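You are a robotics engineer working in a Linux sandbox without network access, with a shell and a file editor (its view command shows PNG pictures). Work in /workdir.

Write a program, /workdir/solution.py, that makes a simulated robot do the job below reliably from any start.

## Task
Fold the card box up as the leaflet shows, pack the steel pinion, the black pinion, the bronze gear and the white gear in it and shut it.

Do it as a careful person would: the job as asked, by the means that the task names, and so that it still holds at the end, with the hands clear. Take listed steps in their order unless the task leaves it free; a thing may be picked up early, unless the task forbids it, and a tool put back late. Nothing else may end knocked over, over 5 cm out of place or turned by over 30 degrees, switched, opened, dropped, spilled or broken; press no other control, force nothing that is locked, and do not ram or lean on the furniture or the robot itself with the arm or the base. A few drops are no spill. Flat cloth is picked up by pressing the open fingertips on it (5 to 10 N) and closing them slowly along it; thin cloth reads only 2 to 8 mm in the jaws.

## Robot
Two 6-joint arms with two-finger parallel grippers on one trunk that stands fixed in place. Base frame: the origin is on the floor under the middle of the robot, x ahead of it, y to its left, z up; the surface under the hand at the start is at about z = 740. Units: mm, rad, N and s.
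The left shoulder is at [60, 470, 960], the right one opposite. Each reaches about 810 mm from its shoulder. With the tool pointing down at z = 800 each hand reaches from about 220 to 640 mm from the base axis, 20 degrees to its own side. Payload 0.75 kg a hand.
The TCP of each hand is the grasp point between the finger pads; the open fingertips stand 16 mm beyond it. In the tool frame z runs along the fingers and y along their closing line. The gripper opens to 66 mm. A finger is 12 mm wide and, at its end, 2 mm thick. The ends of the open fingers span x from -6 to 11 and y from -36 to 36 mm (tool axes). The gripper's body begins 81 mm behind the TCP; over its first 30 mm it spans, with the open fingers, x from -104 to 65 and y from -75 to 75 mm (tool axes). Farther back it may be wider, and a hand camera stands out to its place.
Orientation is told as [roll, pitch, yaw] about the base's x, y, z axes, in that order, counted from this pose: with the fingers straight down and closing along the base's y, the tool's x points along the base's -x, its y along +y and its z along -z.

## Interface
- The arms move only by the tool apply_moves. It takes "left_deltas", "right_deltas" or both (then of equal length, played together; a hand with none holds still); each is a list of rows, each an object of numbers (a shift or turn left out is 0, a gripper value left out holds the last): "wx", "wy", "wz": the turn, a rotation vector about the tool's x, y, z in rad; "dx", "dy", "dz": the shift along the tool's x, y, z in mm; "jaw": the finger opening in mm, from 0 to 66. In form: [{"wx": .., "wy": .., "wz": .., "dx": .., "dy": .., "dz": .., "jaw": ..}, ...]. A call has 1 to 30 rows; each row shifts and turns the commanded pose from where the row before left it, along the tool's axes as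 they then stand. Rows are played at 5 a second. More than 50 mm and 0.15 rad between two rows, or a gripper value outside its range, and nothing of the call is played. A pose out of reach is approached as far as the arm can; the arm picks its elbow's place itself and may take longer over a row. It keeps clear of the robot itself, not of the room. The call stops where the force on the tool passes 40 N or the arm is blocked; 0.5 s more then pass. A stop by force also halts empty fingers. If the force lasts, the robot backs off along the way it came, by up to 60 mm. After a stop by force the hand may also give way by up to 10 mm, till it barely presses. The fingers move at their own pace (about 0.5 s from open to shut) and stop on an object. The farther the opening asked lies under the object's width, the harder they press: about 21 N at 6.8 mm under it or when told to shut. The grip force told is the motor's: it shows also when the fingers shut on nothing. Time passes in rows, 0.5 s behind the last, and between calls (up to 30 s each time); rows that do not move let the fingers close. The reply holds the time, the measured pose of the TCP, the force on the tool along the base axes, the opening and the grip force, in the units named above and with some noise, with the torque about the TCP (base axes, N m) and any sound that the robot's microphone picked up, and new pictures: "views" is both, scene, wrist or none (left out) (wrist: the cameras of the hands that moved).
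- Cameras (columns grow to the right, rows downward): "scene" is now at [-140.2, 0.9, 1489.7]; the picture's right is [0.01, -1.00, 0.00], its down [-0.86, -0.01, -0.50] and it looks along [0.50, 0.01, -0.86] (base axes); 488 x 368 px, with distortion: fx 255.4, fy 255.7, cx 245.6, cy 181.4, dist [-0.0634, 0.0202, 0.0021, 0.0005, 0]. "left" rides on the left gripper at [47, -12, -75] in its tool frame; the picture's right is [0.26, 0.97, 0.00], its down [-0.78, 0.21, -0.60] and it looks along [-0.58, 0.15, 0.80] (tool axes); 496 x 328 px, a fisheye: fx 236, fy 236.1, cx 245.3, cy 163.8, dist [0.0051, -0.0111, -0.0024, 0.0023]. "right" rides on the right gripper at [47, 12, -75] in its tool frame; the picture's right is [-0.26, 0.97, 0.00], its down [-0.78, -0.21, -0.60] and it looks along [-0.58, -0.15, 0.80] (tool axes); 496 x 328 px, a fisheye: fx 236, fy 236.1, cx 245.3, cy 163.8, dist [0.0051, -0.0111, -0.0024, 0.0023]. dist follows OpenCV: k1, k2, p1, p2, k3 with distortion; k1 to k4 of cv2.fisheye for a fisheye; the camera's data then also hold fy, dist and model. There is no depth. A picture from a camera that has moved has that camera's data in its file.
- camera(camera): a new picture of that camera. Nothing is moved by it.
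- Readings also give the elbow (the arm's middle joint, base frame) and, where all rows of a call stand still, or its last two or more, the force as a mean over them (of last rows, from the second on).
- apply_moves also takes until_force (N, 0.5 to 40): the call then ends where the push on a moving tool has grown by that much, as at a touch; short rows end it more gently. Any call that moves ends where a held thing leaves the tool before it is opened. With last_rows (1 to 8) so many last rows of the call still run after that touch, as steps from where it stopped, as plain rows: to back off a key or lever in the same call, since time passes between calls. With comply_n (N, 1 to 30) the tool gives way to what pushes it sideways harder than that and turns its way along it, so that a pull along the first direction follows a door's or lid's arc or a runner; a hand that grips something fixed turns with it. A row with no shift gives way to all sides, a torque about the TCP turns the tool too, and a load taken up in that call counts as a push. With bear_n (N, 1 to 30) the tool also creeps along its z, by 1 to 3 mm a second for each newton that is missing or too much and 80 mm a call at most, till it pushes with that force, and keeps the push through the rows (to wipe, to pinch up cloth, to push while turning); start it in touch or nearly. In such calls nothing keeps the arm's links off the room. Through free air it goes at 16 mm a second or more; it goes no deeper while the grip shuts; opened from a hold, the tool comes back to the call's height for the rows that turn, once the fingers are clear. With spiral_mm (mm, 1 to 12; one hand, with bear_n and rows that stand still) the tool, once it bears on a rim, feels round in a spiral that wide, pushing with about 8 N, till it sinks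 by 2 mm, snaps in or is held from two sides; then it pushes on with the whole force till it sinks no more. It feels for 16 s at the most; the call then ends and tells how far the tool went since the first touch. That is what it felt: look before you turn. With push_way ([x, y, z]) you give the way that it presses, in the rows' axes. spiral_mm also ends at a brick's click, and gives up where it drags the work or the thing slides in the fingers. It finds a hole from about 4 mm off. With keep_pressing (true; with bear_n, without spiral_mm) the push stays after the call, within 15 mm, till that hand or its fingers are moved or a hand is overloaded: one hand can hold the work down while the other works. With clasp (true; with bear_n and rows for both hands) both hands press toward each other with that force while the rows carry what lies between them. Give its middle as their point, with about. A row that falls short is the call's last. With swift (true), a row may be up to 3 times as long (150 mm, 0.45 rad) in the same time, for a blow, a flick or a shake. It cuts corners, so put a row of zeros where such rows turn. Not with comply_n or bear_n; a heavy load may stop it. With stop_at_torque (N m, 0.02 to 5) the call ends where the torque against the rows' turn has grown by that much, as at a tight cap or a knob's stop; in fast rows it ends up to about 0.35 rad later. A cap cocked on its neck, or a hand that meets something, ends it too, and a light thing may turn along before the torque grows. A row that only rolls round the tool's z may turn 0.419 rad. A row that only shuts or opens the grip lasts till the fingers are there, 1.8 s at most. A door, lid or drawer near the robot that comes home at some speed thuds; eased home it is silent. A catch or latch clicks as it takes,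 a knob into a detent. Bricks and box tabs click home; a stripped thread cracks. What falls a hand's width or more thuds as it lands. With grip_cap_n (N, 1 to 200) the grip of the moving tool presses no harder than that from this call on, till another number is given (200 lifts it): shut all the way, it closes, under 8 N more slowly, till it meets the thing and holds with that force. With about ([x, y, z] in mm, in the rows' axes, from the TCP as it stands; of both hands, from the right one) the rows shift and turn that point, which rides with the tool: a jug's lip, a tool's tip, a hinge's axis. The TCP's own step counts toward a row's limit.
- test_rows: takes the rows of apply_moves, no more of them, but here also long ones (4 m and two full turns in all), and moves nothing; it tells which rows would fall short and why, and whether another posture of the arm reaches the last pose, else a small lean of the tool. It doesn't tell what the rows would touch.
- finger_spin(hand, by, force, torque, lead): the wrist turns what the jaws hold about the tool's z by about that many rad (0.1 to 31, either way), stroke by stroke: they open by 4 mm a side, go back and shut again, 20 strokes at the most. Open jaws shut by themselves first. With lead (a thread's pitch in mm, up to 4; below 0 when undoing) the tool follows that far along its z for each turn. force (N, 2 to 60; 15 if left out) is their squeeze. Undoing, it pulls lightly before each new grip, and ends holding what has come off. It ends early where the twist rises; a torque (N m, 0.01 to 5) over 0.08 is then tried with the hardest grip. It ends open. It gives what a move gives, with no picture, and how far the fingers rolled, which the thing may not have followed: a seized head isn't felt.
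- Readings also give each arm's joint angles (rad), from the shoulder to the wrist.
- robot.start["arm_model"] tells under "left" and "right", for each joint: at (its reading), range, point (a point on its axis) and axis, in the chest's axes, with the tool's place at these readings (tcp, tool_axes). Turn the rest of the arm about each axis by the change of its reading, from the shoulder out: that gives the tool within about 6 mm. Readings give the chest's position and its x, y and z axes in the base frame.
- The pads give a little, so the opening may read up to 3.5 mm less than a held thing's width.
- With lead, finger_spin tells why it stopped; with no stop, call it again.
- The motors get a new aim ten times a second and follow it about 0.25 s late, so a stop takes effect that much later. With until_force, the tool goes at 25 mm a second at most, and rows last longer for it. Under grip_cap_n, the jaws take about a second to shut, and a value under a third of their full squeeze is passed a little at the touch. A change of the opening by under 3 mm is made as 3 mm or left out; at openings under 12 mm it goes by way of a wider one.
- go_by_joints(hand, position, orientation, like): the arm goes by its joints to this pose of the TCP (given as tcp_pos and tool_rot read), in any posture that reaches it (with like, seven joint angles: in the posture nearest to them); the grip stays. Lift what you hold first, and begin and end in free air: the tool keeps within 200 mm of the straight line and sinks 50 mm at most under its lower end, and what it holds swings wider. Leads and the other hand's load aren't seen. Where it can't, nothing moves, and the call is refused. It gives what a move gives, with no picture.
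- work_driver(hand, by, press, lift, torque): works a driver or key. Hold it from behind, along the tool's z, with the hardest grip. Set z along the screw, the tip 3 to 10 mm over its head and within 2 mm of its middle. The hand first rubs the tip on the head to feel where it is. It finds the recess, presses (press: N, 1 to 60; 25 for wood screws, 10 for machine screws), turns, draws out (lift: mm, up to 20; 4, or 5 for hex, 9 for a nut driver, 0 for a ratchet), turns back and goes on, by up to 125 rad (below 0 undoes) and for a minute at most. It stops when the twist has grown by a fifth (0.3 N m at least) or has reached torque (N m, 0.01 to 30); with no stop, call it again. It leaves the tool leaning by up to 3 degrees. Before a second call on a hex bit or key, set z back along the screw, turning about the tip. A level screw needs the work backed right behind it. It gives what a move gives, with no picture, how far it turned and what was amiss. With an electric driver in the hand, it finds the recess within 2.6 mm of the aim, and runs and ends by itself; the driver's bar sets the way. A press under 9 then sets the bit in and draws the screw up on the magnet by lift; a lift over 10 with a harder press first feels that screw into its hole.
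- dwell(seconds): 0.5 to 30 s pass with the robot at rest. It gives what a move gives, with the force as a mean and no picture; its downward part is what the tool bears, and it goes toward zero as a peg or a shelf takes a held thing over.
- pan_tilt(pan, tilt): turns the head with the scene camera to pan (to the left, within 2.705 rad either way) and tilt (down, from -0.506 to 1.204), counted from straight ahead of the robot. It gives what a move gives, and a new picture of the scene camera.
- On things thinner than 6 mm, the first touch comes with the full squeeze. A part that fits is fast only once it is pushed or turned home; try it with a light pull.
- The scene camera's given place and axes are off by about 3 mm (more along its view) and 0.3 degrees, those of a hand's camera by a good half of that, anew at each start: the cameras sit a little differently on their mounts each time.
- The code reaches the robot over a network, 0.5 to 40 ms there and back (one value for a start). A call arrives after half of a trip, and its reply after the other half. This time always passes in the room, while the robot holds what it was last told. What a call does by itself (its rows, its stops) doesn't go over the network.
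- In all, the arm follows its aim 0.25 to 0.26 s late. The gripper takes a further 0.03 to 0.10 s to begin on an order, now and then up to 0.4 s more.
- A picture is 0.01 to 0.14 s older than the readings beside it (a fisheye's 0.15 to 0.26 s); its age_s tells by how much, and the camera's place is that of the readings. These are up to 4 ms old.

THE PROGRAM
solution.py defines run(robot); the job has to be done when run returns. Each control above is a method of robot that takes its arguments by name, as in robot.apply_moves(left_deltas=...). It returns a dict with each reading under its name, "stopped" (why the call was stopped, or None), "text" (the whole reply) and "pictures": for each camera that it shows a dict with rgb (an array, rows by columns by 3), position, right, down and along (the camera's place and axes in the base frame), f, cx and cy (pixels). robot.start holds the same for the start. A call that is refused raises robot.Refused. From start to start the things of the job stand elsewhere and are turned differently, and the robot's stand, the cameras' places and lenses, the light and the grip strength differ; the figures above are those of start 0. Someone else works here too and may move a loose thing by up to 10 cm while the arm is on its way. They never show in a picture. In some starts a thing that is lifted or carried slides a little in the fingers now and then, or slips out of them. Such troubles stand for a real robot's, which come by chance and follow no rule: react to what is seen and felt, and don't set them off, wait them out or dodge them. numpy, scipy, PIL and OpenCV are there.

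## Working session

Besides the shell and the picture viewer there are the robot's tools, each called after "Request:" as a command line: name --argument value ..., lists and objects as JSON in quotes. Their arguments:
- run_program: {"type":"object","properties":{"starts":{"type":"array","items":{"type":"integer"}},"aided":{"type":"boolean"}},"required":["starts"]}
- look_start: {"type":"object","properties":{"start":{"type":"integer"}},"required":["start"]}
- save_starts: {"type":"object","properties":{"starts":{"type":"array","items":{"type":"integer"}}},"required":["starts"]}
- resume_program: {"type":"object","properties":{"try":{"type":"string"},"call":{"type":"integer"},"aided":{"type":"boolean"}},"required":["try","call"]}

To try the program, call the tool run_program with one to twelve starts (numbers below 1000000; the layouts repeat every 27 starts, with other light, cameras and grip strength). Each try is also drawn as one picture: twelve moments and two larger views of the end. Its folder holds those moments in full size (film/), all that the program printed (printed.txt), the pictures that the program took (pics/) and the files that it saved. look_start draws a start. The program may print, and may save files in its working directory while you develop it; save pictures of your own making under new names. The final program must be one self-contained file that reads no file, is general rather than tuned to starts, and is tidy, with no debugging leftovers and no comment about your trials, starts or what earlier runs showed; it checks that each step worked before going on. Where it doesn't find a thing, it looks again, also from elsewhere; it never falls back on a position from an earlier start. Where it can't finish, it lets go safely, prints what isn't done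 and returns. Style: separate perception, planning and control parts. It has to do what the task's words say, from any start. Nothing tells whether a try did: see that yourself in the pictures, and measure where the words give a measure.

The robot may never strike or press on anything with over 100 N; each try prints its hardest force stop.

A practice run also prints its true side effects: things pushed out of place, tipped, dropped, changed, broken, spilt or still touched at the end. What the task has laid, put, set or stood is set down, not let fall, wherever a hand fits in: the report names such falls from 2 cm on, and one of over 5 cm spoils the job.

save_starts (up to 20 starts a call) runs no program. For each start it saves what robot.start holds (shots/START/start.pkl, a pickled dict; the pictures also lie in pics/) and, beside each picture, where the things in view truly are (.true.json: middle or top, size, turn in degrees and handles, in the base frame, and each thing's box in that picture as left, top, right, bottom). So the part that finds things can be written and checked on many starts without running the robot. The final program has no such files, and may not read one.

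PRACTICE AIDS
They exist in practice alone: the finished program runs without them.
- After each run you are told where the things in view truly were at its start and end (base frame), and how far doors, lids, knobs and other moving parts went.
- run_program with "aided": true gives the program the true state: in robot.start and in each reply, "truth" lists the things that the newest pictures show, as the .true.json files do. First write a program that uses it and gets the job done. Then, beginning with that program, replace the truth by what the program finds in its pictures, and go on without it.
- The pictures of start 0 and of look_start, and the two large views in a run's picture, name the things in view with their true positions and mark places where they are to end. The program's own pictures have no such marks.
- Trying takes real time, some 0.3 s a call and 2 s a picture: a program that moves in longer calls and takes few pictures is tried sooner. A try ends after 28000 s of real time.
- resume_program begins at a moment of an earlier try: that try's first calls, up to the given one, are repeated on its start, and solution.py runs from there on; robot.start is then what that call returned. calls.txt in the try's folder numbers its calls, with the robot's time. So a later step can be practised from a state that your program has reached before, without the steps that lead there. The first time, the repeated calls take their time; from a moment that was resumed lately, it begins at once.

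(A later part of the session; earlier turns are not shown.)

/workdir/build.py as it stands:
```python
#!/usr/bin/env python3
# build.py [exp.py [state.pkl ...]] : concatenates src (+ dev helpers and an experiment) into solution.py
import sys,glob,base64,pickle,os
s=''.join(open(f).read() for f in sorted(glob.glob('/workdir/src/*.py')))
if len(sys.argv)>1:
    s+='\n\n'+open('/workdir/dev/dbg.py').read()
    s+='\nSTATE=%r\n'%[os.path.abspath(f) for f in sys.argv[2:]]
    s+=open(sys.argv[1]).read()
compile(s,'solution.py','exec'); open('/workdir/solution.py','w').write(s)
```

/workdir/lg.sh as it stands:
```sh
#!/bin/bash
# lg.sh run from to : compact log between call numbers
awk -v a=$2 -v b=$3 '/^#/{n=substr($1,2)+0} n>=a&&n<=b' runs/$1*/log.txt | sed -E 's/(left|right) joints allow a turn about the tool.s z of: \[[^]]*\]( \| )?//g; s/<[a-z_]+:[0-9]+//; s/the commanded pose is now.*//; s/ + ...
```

```bash
cd /workdir; ./lg.sh 064 0 999
```

```text
#550 look:1132 pic scene box(351,4,0,0) Fr=90 Rim=93 In=86 Bk=34 Lid=-0 Fl=63 fS=90 nS=90 fW=86 nW=85 fB=86 nB=87 fF=90 nF=90 st(381,40,752,0) bl(320,36,752,0) br(317,-19,752,0) wh(384,-22,7
   LOOK (357,9,0.8) err(1.2,0.4,0.7) Fr=88 Rim=89[-3?] In=90[+4?] Bk=32 Lid=2 Fl=63 fS=91 fW=88 fB=89[+3?] fF=83[-7?] nS=90 nW=86 nB=88 nF=87
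== 550 t1073 shutting the lid
#551 approach:1149  L(-4,327,85) e(-2,0,-2) F(-8,-1,4) j55 R(-1,-118,77) e(-2,-3,-3) F(-7,-6,4) j0
#553 shut:1576  L(-3,263,61) e(-2,-2,-2) F(-6,2,6) j55 R(-1,-86,40) e(-2,-3,-2) F(-7,-6,4) j0
#554 shut:1576  L(-1,265,65) e(1,0,2) F(-2,0,-7) j55 R(2,-84,41) e(0,-1,-1) F(-7,-7,6) j0
#555 shut:1576  L(-2,265,61) e(-1,1,-2) F(1,0,4) j55
#556 shut:1576  L(1,264,63) e(1,0,-0) F(-4,0,-5) j55
#557 shut:1578  L(-1,90,75) e(1,1,1) F(-7,7,5) j55 Bk=90 Lid=10 fB=90 nB=90
#558 shut:1580  L(0,69,68) e(0,2,3) F(-9,20,10) j56 R(2,-84,41) e(1,0,-1) F(0,-8,-2) j0 Lid=37 fB=92 nB=92
#559 shut:1580  L(0,67,66) e(0,1,3) F(-4,14,-4) j55 R(2,-84,41) e(1,0,-1) F(0,-10,-4) j0 Lid=44 fB=98 nB=99
#560 shut:1580  L(-1,64,65) e(1,0,4) F(-2,11,-4) j55 R(2,-83,41) e(1,0,-1) F(1,-9,-5) j0 Lid=52
#561 shut:1580  L(0,63,62) e(1,0,3) F(-2,12,-4) j54 R(2,-83,41) e(1,0,-1) F(1,-8,-5) j0 Lid=60
#562 shut:1581  L(0,64,62) e(1,1,3) F(1,1,5) j53 R(1,-125,69) e(0,-1,-1) F(8,5,-6) j0 fB=94 nB=94 br(319,-19,752,0)
#563 shut:1582  R(0,-54,112) e(0,-4,-2) F(1,3,5) j66 Lid=61 fW=88 nW=88 fB=90 nB=90
#564 shut:1582  R(-1,-49,113) e(-1,1,-1) F(-10,-14,-1) j66
#565 shut:1584  R(-1,-50,105) e(-1,0,-1) F(12,16,-1) j57 Lid=64 Fl=65
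#566 shut:1585  R(-2,-38,102) e(-2,2,2) F(10,9,-1) j36 Bk=89 Fl=120
#567 shut:1586  R(-2,-44,72) e(-2,3,2) F(2,1,5) j38 Lid=78 Fl=118
#568 shut:1587  R(-4,-48,51) e(-1,-6,-3) F(-2,-3,5) j10 box(355,7,1,0) Lid=93 Fl=87 st(384,43,752,0) bl(324,38,752,0) br(322,-16,752,0) wh(388,-19,752,0)
#569 shut:1587  R(-4,-48,51) e(-1,-6,-3) F(-2,-4,5) j10
#570 shut:1589  L(-3,64,58) e(0,4,-1) F(-2,6,-2) j53 R(-4,-47,51) e(-1,-6,-3) F(-6,-8,-0) j10
#571 shut:1589 dwell L(-3,65,59) e(0,2,0) F(-1,3,-1) j53 R(-3,-44,52) e(0,-4,-1) F(-2,-2,-2) j10 box(355,4,1,0) st(384,40,752,0) bl(323,36,752,0) br(321,-19,752,0) wh(388,-21,752,0)
#572 shut:1590  L(-2,120,110) e(-1,-2,1) F(8,-6,-4) j53
#573 let_go:1183  L(-3,122,110) e(-1,0,1) F(8,-7,-5) j53
#574 let_go:1185  L(-49,512,171) e(1,-1,1) F(6,1,-3) j64
#575 let_go:1183  R(-3,-43,53) e(0,-4,-1) F(0,0,-0) j10
#576 let_go:1185  R(-70,-529,172) e(0,-2,2) F(2,1,-7) j66
#578 inspect:1122  R(-121,-44,127) e(-2,-3,-3) F(-1,-9,2) j66
#579 inspect:1122 pic right
#580 inspect:1123  R(-69,-527,168) e(0,0,-2) F(-7,2,-2) j66
   LOOK (361,9,1.6) err(1.0,0.5,0.5) Fr=89 Rim=89[-3] In=90[+3] Bk=89 Lid=91 Fl=80[-7] fS=93 fW=88 fB=89 fF=83[-7] nS=90 nW=86 nB=88 nF=87
end
== 580 t1139 end
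```

View /workdir/runs/064_start1/film.png

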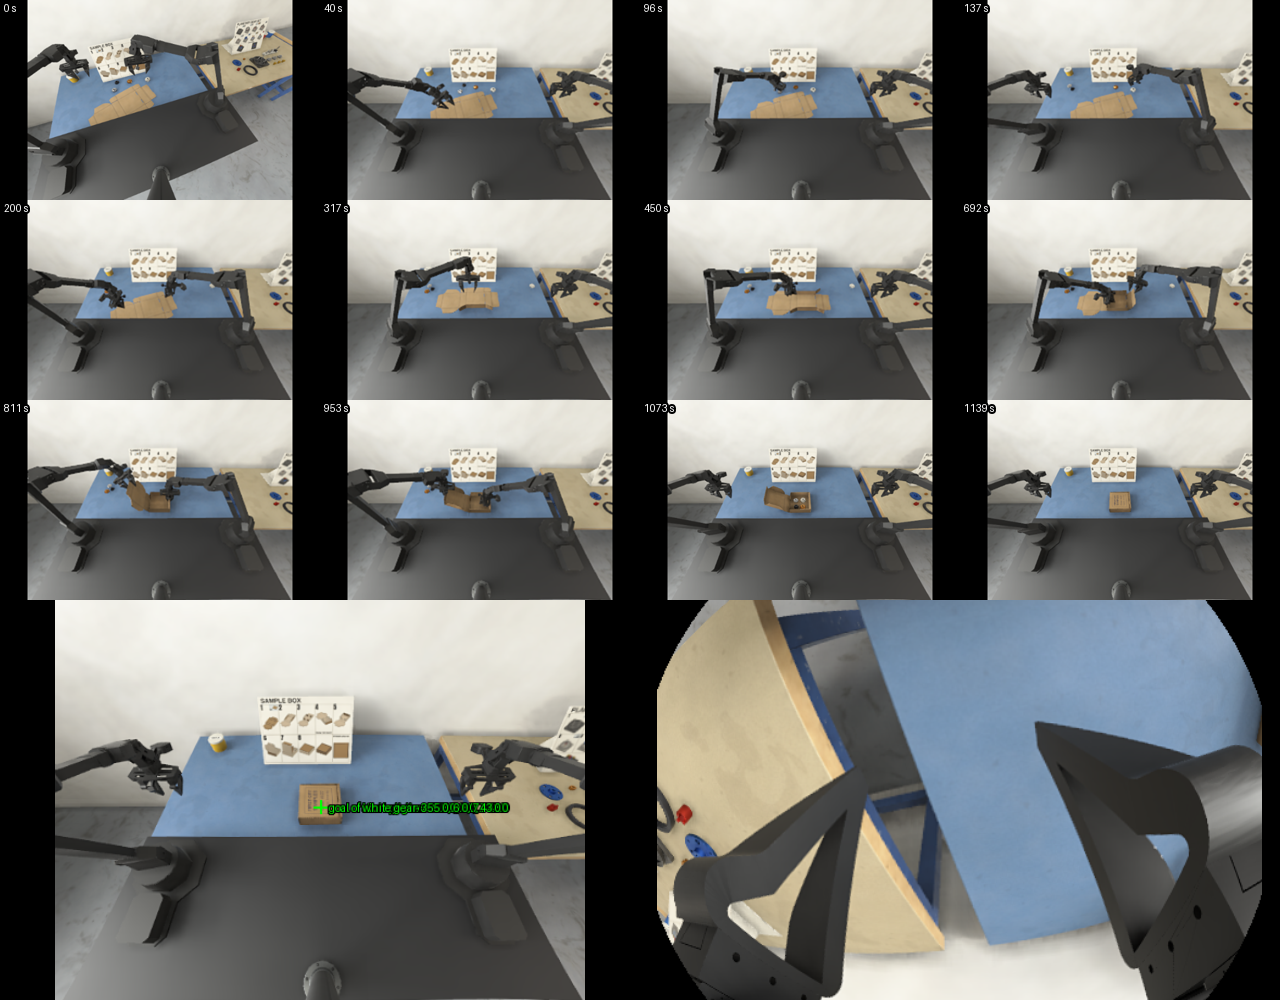

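```bash
cd /workdir
for s in 1 3 14 20 5 8; do echo "-- $s"; grep -B7 -A2 -E "^!!  (no gear|.*held thing)" runs/063_start$s/log.txt | sed -E 's/<[a-z_]+:[0-9]+//; s/the commanded pose is now.*//' | grep -v "^==" | cut -c1-170; done
```

```text
-- 1
#97 pick:1220  L(196,-92,76) e(0,0,-1) F(-15,14,-0) j66  
#98 pick:1220 pic left  
#99 pick:1225  L(196,-93,18) e(-1,1,-1) F(3,-2,4) j55 br(556,105,749,0) 
#100 pick:1226  L(196,-92,16) e(-1,1,-2) F(-2,2,4) j31  
#101 pick:1227  L(194,-89,5) e(-3,5,-8) F(-3,3,4) j31  
#102 pick:1228  L(194,-88,5) e(0,0,-0) F(7,-6,-3) j0  
!!  no gear is in the fingers
#103 let_go:1173  L(194,-88,6) e(0,0,0) F(4,-3,-4) j0  
#104 let_go:1175  L(114,433,172) e(0,1,2) F(9,2,-1) j66  
-- 3
#51 pick:1220  L(223,220,74) e(-2,0,-2) F(-11,7,1) j66  
#52 pick:1220 pic left  
#53 pick:1225  L(221,220,15) e(-4,0,-2) F(3,-2,4) j56 bl(527,305,749,0) 
#54 pick:1225  L(226,220,17) e(1,0,-1) F(-9,4,3) j56  
#55 pick:1226  L(227,220,18) e(2,0,0) F(-10,5,2) j31  
#56 pick:1227  L(223,222,8) e(-2,2,-5) F(1,0,3) j31  
#57 pick:1228  L(224,221,9) e(1,-1,1) F(-5,3,-3) j0  
!!  no gear is in the fingers
#58 let_go:1173  L(227,220,12) e(4,-2,4) F(0,-1,-4) j0  
#59 let_go:1175  L(-31,496,172) e(0,-2,2) F(9,1,-2) j66  
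-- 14
#84 pick:1220  R(245,-5,76) e(1,-1,-1) F(-18,-13,1) j66  
#85 pick:1220 pic right  
#86 pick:1225  R(244,-4,17) e(0,0,-2) F(3,3,3) j56 br(540,-84,749,0) 
#87 pick:1226  R(243,-5,17) e(-1,0,-2) F(3,4,3) j31  
#88 pick:1227  R(239,-6,4) e(-5,-2,-10) F(4,3,5) j31  
#89 pick:1228  R(240,-7,4) e(1,-1,0) F(-7,-6,-2) j0  
!!  no gear is in the fingers
#90 let_go:1173  R(242,-6,7) e(2,0,3) F(-6,-5,-2) j0  
#91 let_go:1175  R(-78,-414,169) e(0,1,-1) F(10,-1,-3) j66  
-- 20
#54 pick:1225  L(163,274,13) e(-2,2,-5) F(10,-6,-7) j56  
#55 pick:1225  L(166,271,19) e(1,-2,2) F(0,0,-7) j56  
#56 pick:1225  L(163,272,18) e(-1,-1,0) F(12,-8,-6) j56  
#57 pick:1226  L(163,272,18) e(-1,-1,1) F(12,-7,-5) j31  
#58 pick:1227  L(161,274,11) e(-4,1,-1) F(2,-1,4) j31  
#59 pick:1228  L(159,273,11) e(-2,-1,-0) F(10,-6,-7) j23 st(494,197,750,0) 
#60 put:1241  L(193,406,36) e(-38,-157,18) F(4,-1,1) j0 st(523,268,749,0) stopped in row 6 (left hand): the held thing left the tool; 
!!  stopped in row 6 (left hand): the held thing left the tool; 
#61 let_go:1173  L(193,406,36) e(0,0,-0) F(2,-1,-3) j0  
#62 let_go:1175  L(-27,600,170) e(1,0,-0) F(10,1,-2) j66  
--
#517 pick:1225  L(150,469,18) e(1,2,1) F(-8,-1,4) j56  
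#518 pick:1225  L(146,467,17) e(-2,0,-1) F(-2,0,3) j56  
#519 pick:1225  L(151,468,19) e(3,0,1) F(0,0,1) j56  
#520 pick:1225  L(147,467,16) e(-1,0,-1) F(4,0,-2) j56  
#521 pick:1226  L(147,467,16) e(-2,0,-1) F(6,0,-2) j31  
#522 pick:1227  L(145,467,9) e(-3,0,-4) F(1,0,5) j31  
#523 pick:1228  L(145,467,8) e(0,0,-1) F(10,-1,-6) j0  
!!  no gear is in the fingers
#524 let_go:1173  L(144,468,9) e(-1,1,-0) F(5,0,-5) j0  
#525 let_go:1175  L(-56,510,171) e(0,-1,1) F(10,0,-2) j66  
-- 5
#86 pick:1225  R(246,112,14) e(-1,-1,-4) F(2,0,3) j56  
#87 pick:1225  R(246,111,14) e(-1,-1,-5) F(12,8,-6) j56  
#88 pick:1225  R(247,112,20) e(0,-1,2) F(-1,-1,-6) j56  
#89 pick:1226  R(248,113,23) e(1,0,4) F(-2,-2,-5) j31  
#90 pick:1227  R(246,111,13) e(-1,-2,-1) F(5,3,5) j31  
#91 pick:1228  R(245,110,13) e(-1,-1,-0) F(3,1,-0) j23  
#92 put:1241  R(272,37,40) e(-74,246,20) F(5,3,0) j0 br(580,-111,749,0) stopped in row 4 (right hand): the held thing left the tool; 
!!  stopped in row 4 (right hand): the held thing left the tool; 
#93 let_go:1173  R(271,36,40) e(0,0,-0) F(-10,-5,-1) j0  
#94 let_go:1175  R(152,-392,174) e(-1,1,4) F(10,-2,-1) j66  
-- 8
#52 pick:1220 pic right  
#53 pick:1225  R(131,-247,15) e(-1,-2,-3) F(2,0,4) j56  
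#54 pick:1225  R(133,-245,19) e(0,0,1) F(7,2,-6) j56  
#55 pick:1226  R(132,-245,19) e(0,0,1) F(5,2,-8) j31  
#56 pick:1227  R(129,-246,11) e(-3,0,-2) F(0,0,8) j31  
#57 pick:1228  R(129,-246,11) e(0,0,0) F(7,2,-6) j24  
#58 put:1241  R(184,-340,37) e(-59,102,19) F(-4,-2,-2) j0 br(460,-330,749,0) stopped in row 5 (right hand): the held thing left the tool; 
!!  stopped in row 5 (right hand): the held thing left the tool; 
#59 let_go:1173  R(184,-339,37) e(0,1,0) F(-1,0,-2) j0  
#60 let_go:1175  R(-17,-459,172) e(0,0,2) F(10,-1,-1) j66  
```

```bash
cd /workdir && ./lg.sh 063_start20 510 545 | cut -c1-150; grep -n "st(" runs/063_start20/log.txt | grep -o "^[0-9]*:#[0-9]* [a-z_]*\|st([^)]*)" | paste - - | head -20; ls runs/063_start20/pics | tail -22 | head -12
```

```text
#510 put:1246  R(34,-21,83) e(1,0,-3) F(-1,-1,-6) j35
#511 let_go:1173  R(34,-21,84) e(1,1,-2) F(0,-1,-6) j35
#512 let_go:1175  R(-57,-529,174) e(-1,0,4) F(0,0,-7) j66
   LOOK (356,9,0.3) err(0.7,-0.3,0.3) Fr=87 Rim=90[-4?] In=90[+4?] Bk=34 Lid=9 Fl=63 fS=92 fW=88 fB=90[+4?] fF=82[-8?] nS=90 nW=86 nB=87 nF=87
== 513 t990 packing the gears
#514 pick:1220  L(150,464,78) e(0,-3,3) F(-11,0,1) j66
#515 pick:1220 pic left
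#516 pick:1225  L(146,463,16) e(-3,-4,-1) F(2,-1,4) j56 bl(478,426,749,0)
#517 pick:1225  L(150,469,18) e(1,2,1) F(-8,-1,4) j56
#518 pick:1225  L(146,467,17) e(-2,0,-1) F(-2,0,3) j56
#519 pick:1225  L(151,468,19) e(3,0,1) F(0,0,1) j56
#520 pick:1225  L(147,467,16) e(-1,0,-1) F(4,0,-2) j56
#521 pick:1226  L(147,467,16) e(-2,0,-1) F(6,0,-2) j31
#522 pick:1227  L(145,467,9) e(-3,0,-4) F(1,0,5) j31
#523 pick:1228  L(145,467,8) e(0,0,-1) F(10,-1,-6) j0
!!  no gear is in the fingers
#524 let_go:1173  L(144,468,9) e(-1,1,-0) F(5,0,-5) j0
#525 let_go:1175  L(-56,510,171) e(0,-1,1) F(10,0,-2) j66
   LOOK (356,9,0.3) err(0.6,-0.3,0.3) Fr=87 Rim=90[-4?] In=90[+4?] Bk=34 Lid=9 Fl=63 fS=92 fW=88 fB=90[+4?] fF=82[-8?] nS=90 nW=86 nB=87 nF=87
== 526 t1007 packing the gears
#527 pick:1220  L(122,412,77) e(-1,-1,1) F(-9,1,2) j66
#528 pick:1220 pic left
#529 pick:1225  L(121,412,18) e(-2,-1,0) F(1,0,5) j56
#530 pick:1225  L(124,414,17) e(1,1,-1) F(-8,0,5) j56
#531 pick:1226  L(124,414,17) e(1,1,-1) F(-6,-1,3) j31
#532 pick:1227  L(123,415,10) e(0,1,-2) F(2,0,4) j31
#533 pick:1228  L(124,415,10) e(1,0,0) F(2,-1,-5) j23
#534 put:1241  L(33,29,22) e(-1,-2,0) F(2,-2,3) j23 bl(388,39,760,0)
#535 put:1244  L(31,30,14) e(-2,0,-1) F(-5,7,7) j23 bl(387,41,753,0)
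#536 put:1245  L(32,26,17) e(1,-4,3) F(-2,2,-4) j35 bl(385,39,752,0)
#537 put:1246  L(33,30,84) e(0,-1,-2) F(0,-1,-6) j35
#538 let_go:1173  L(33,30,85) e(0,-1,-1) F(1,0,-6) j35
#539 let_go:1175  L(-58,507,172) e(-3,-4,2) F(0,-1,5) j66
   LOOK (356,9,0.3) err(0.6,-0.4,0.3) Fr=87 Rim=90[-4?] In=90[+4?] Bk=34 Lid=9 Fl=63 fS=92 fW=88 fB=90[+4?] fF=82[-8?] nS=90 nW=86 nB=87 nF=87
== 540 t1032 packing the gears
#541 pick:1220  L(204,472,76) e(0,-1,0) F(-13,-1,1) j66
#542 pick:1220 pic left
#543 pick:1225  L(202,471,17) e(-3,-3,-0) F(2,1,5) j56
#544 pick:1225  L(208,474,17) e(3,1,-1) F(-10,-1,2) j56
#545 pick:1225  L(200,474,15) e(-5,1,-3) F(15,2,-6) j56
1:#1 survey	st(497,198,749,0)
62:#59 pick	st(494,197,750,0)
63:#60 put	st(523,268,749,0)
81:#75 pick	st(523,266,750,0)
82:#76 put	st(557,488,757,1)
83:#77 put	st(567,487,760,1)
84:#78 put	st(563,488,757,1)
85:#79 put	st(561,488,749,0)
86:#80 put	st(559,486,749,0)
597:#551 put	st(326,43,789,1)
598:#552 put	st(325,44,758,0)
599:#553 put	st(326,38,754,0)
600:#554 put	st(326,38,752,0)
579_scene.json
579_scene.png
581_left.json
581_left.png
598_scene.json
598_scene.png
600_right.json
600_right.png
613_scene.json
613_scene.png
621_scene.json
621_scene.png
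```

```bash
cd /workdir && ./build.py dev/full.py && cp -r src bak/src_065
```

```text
(no output)
```

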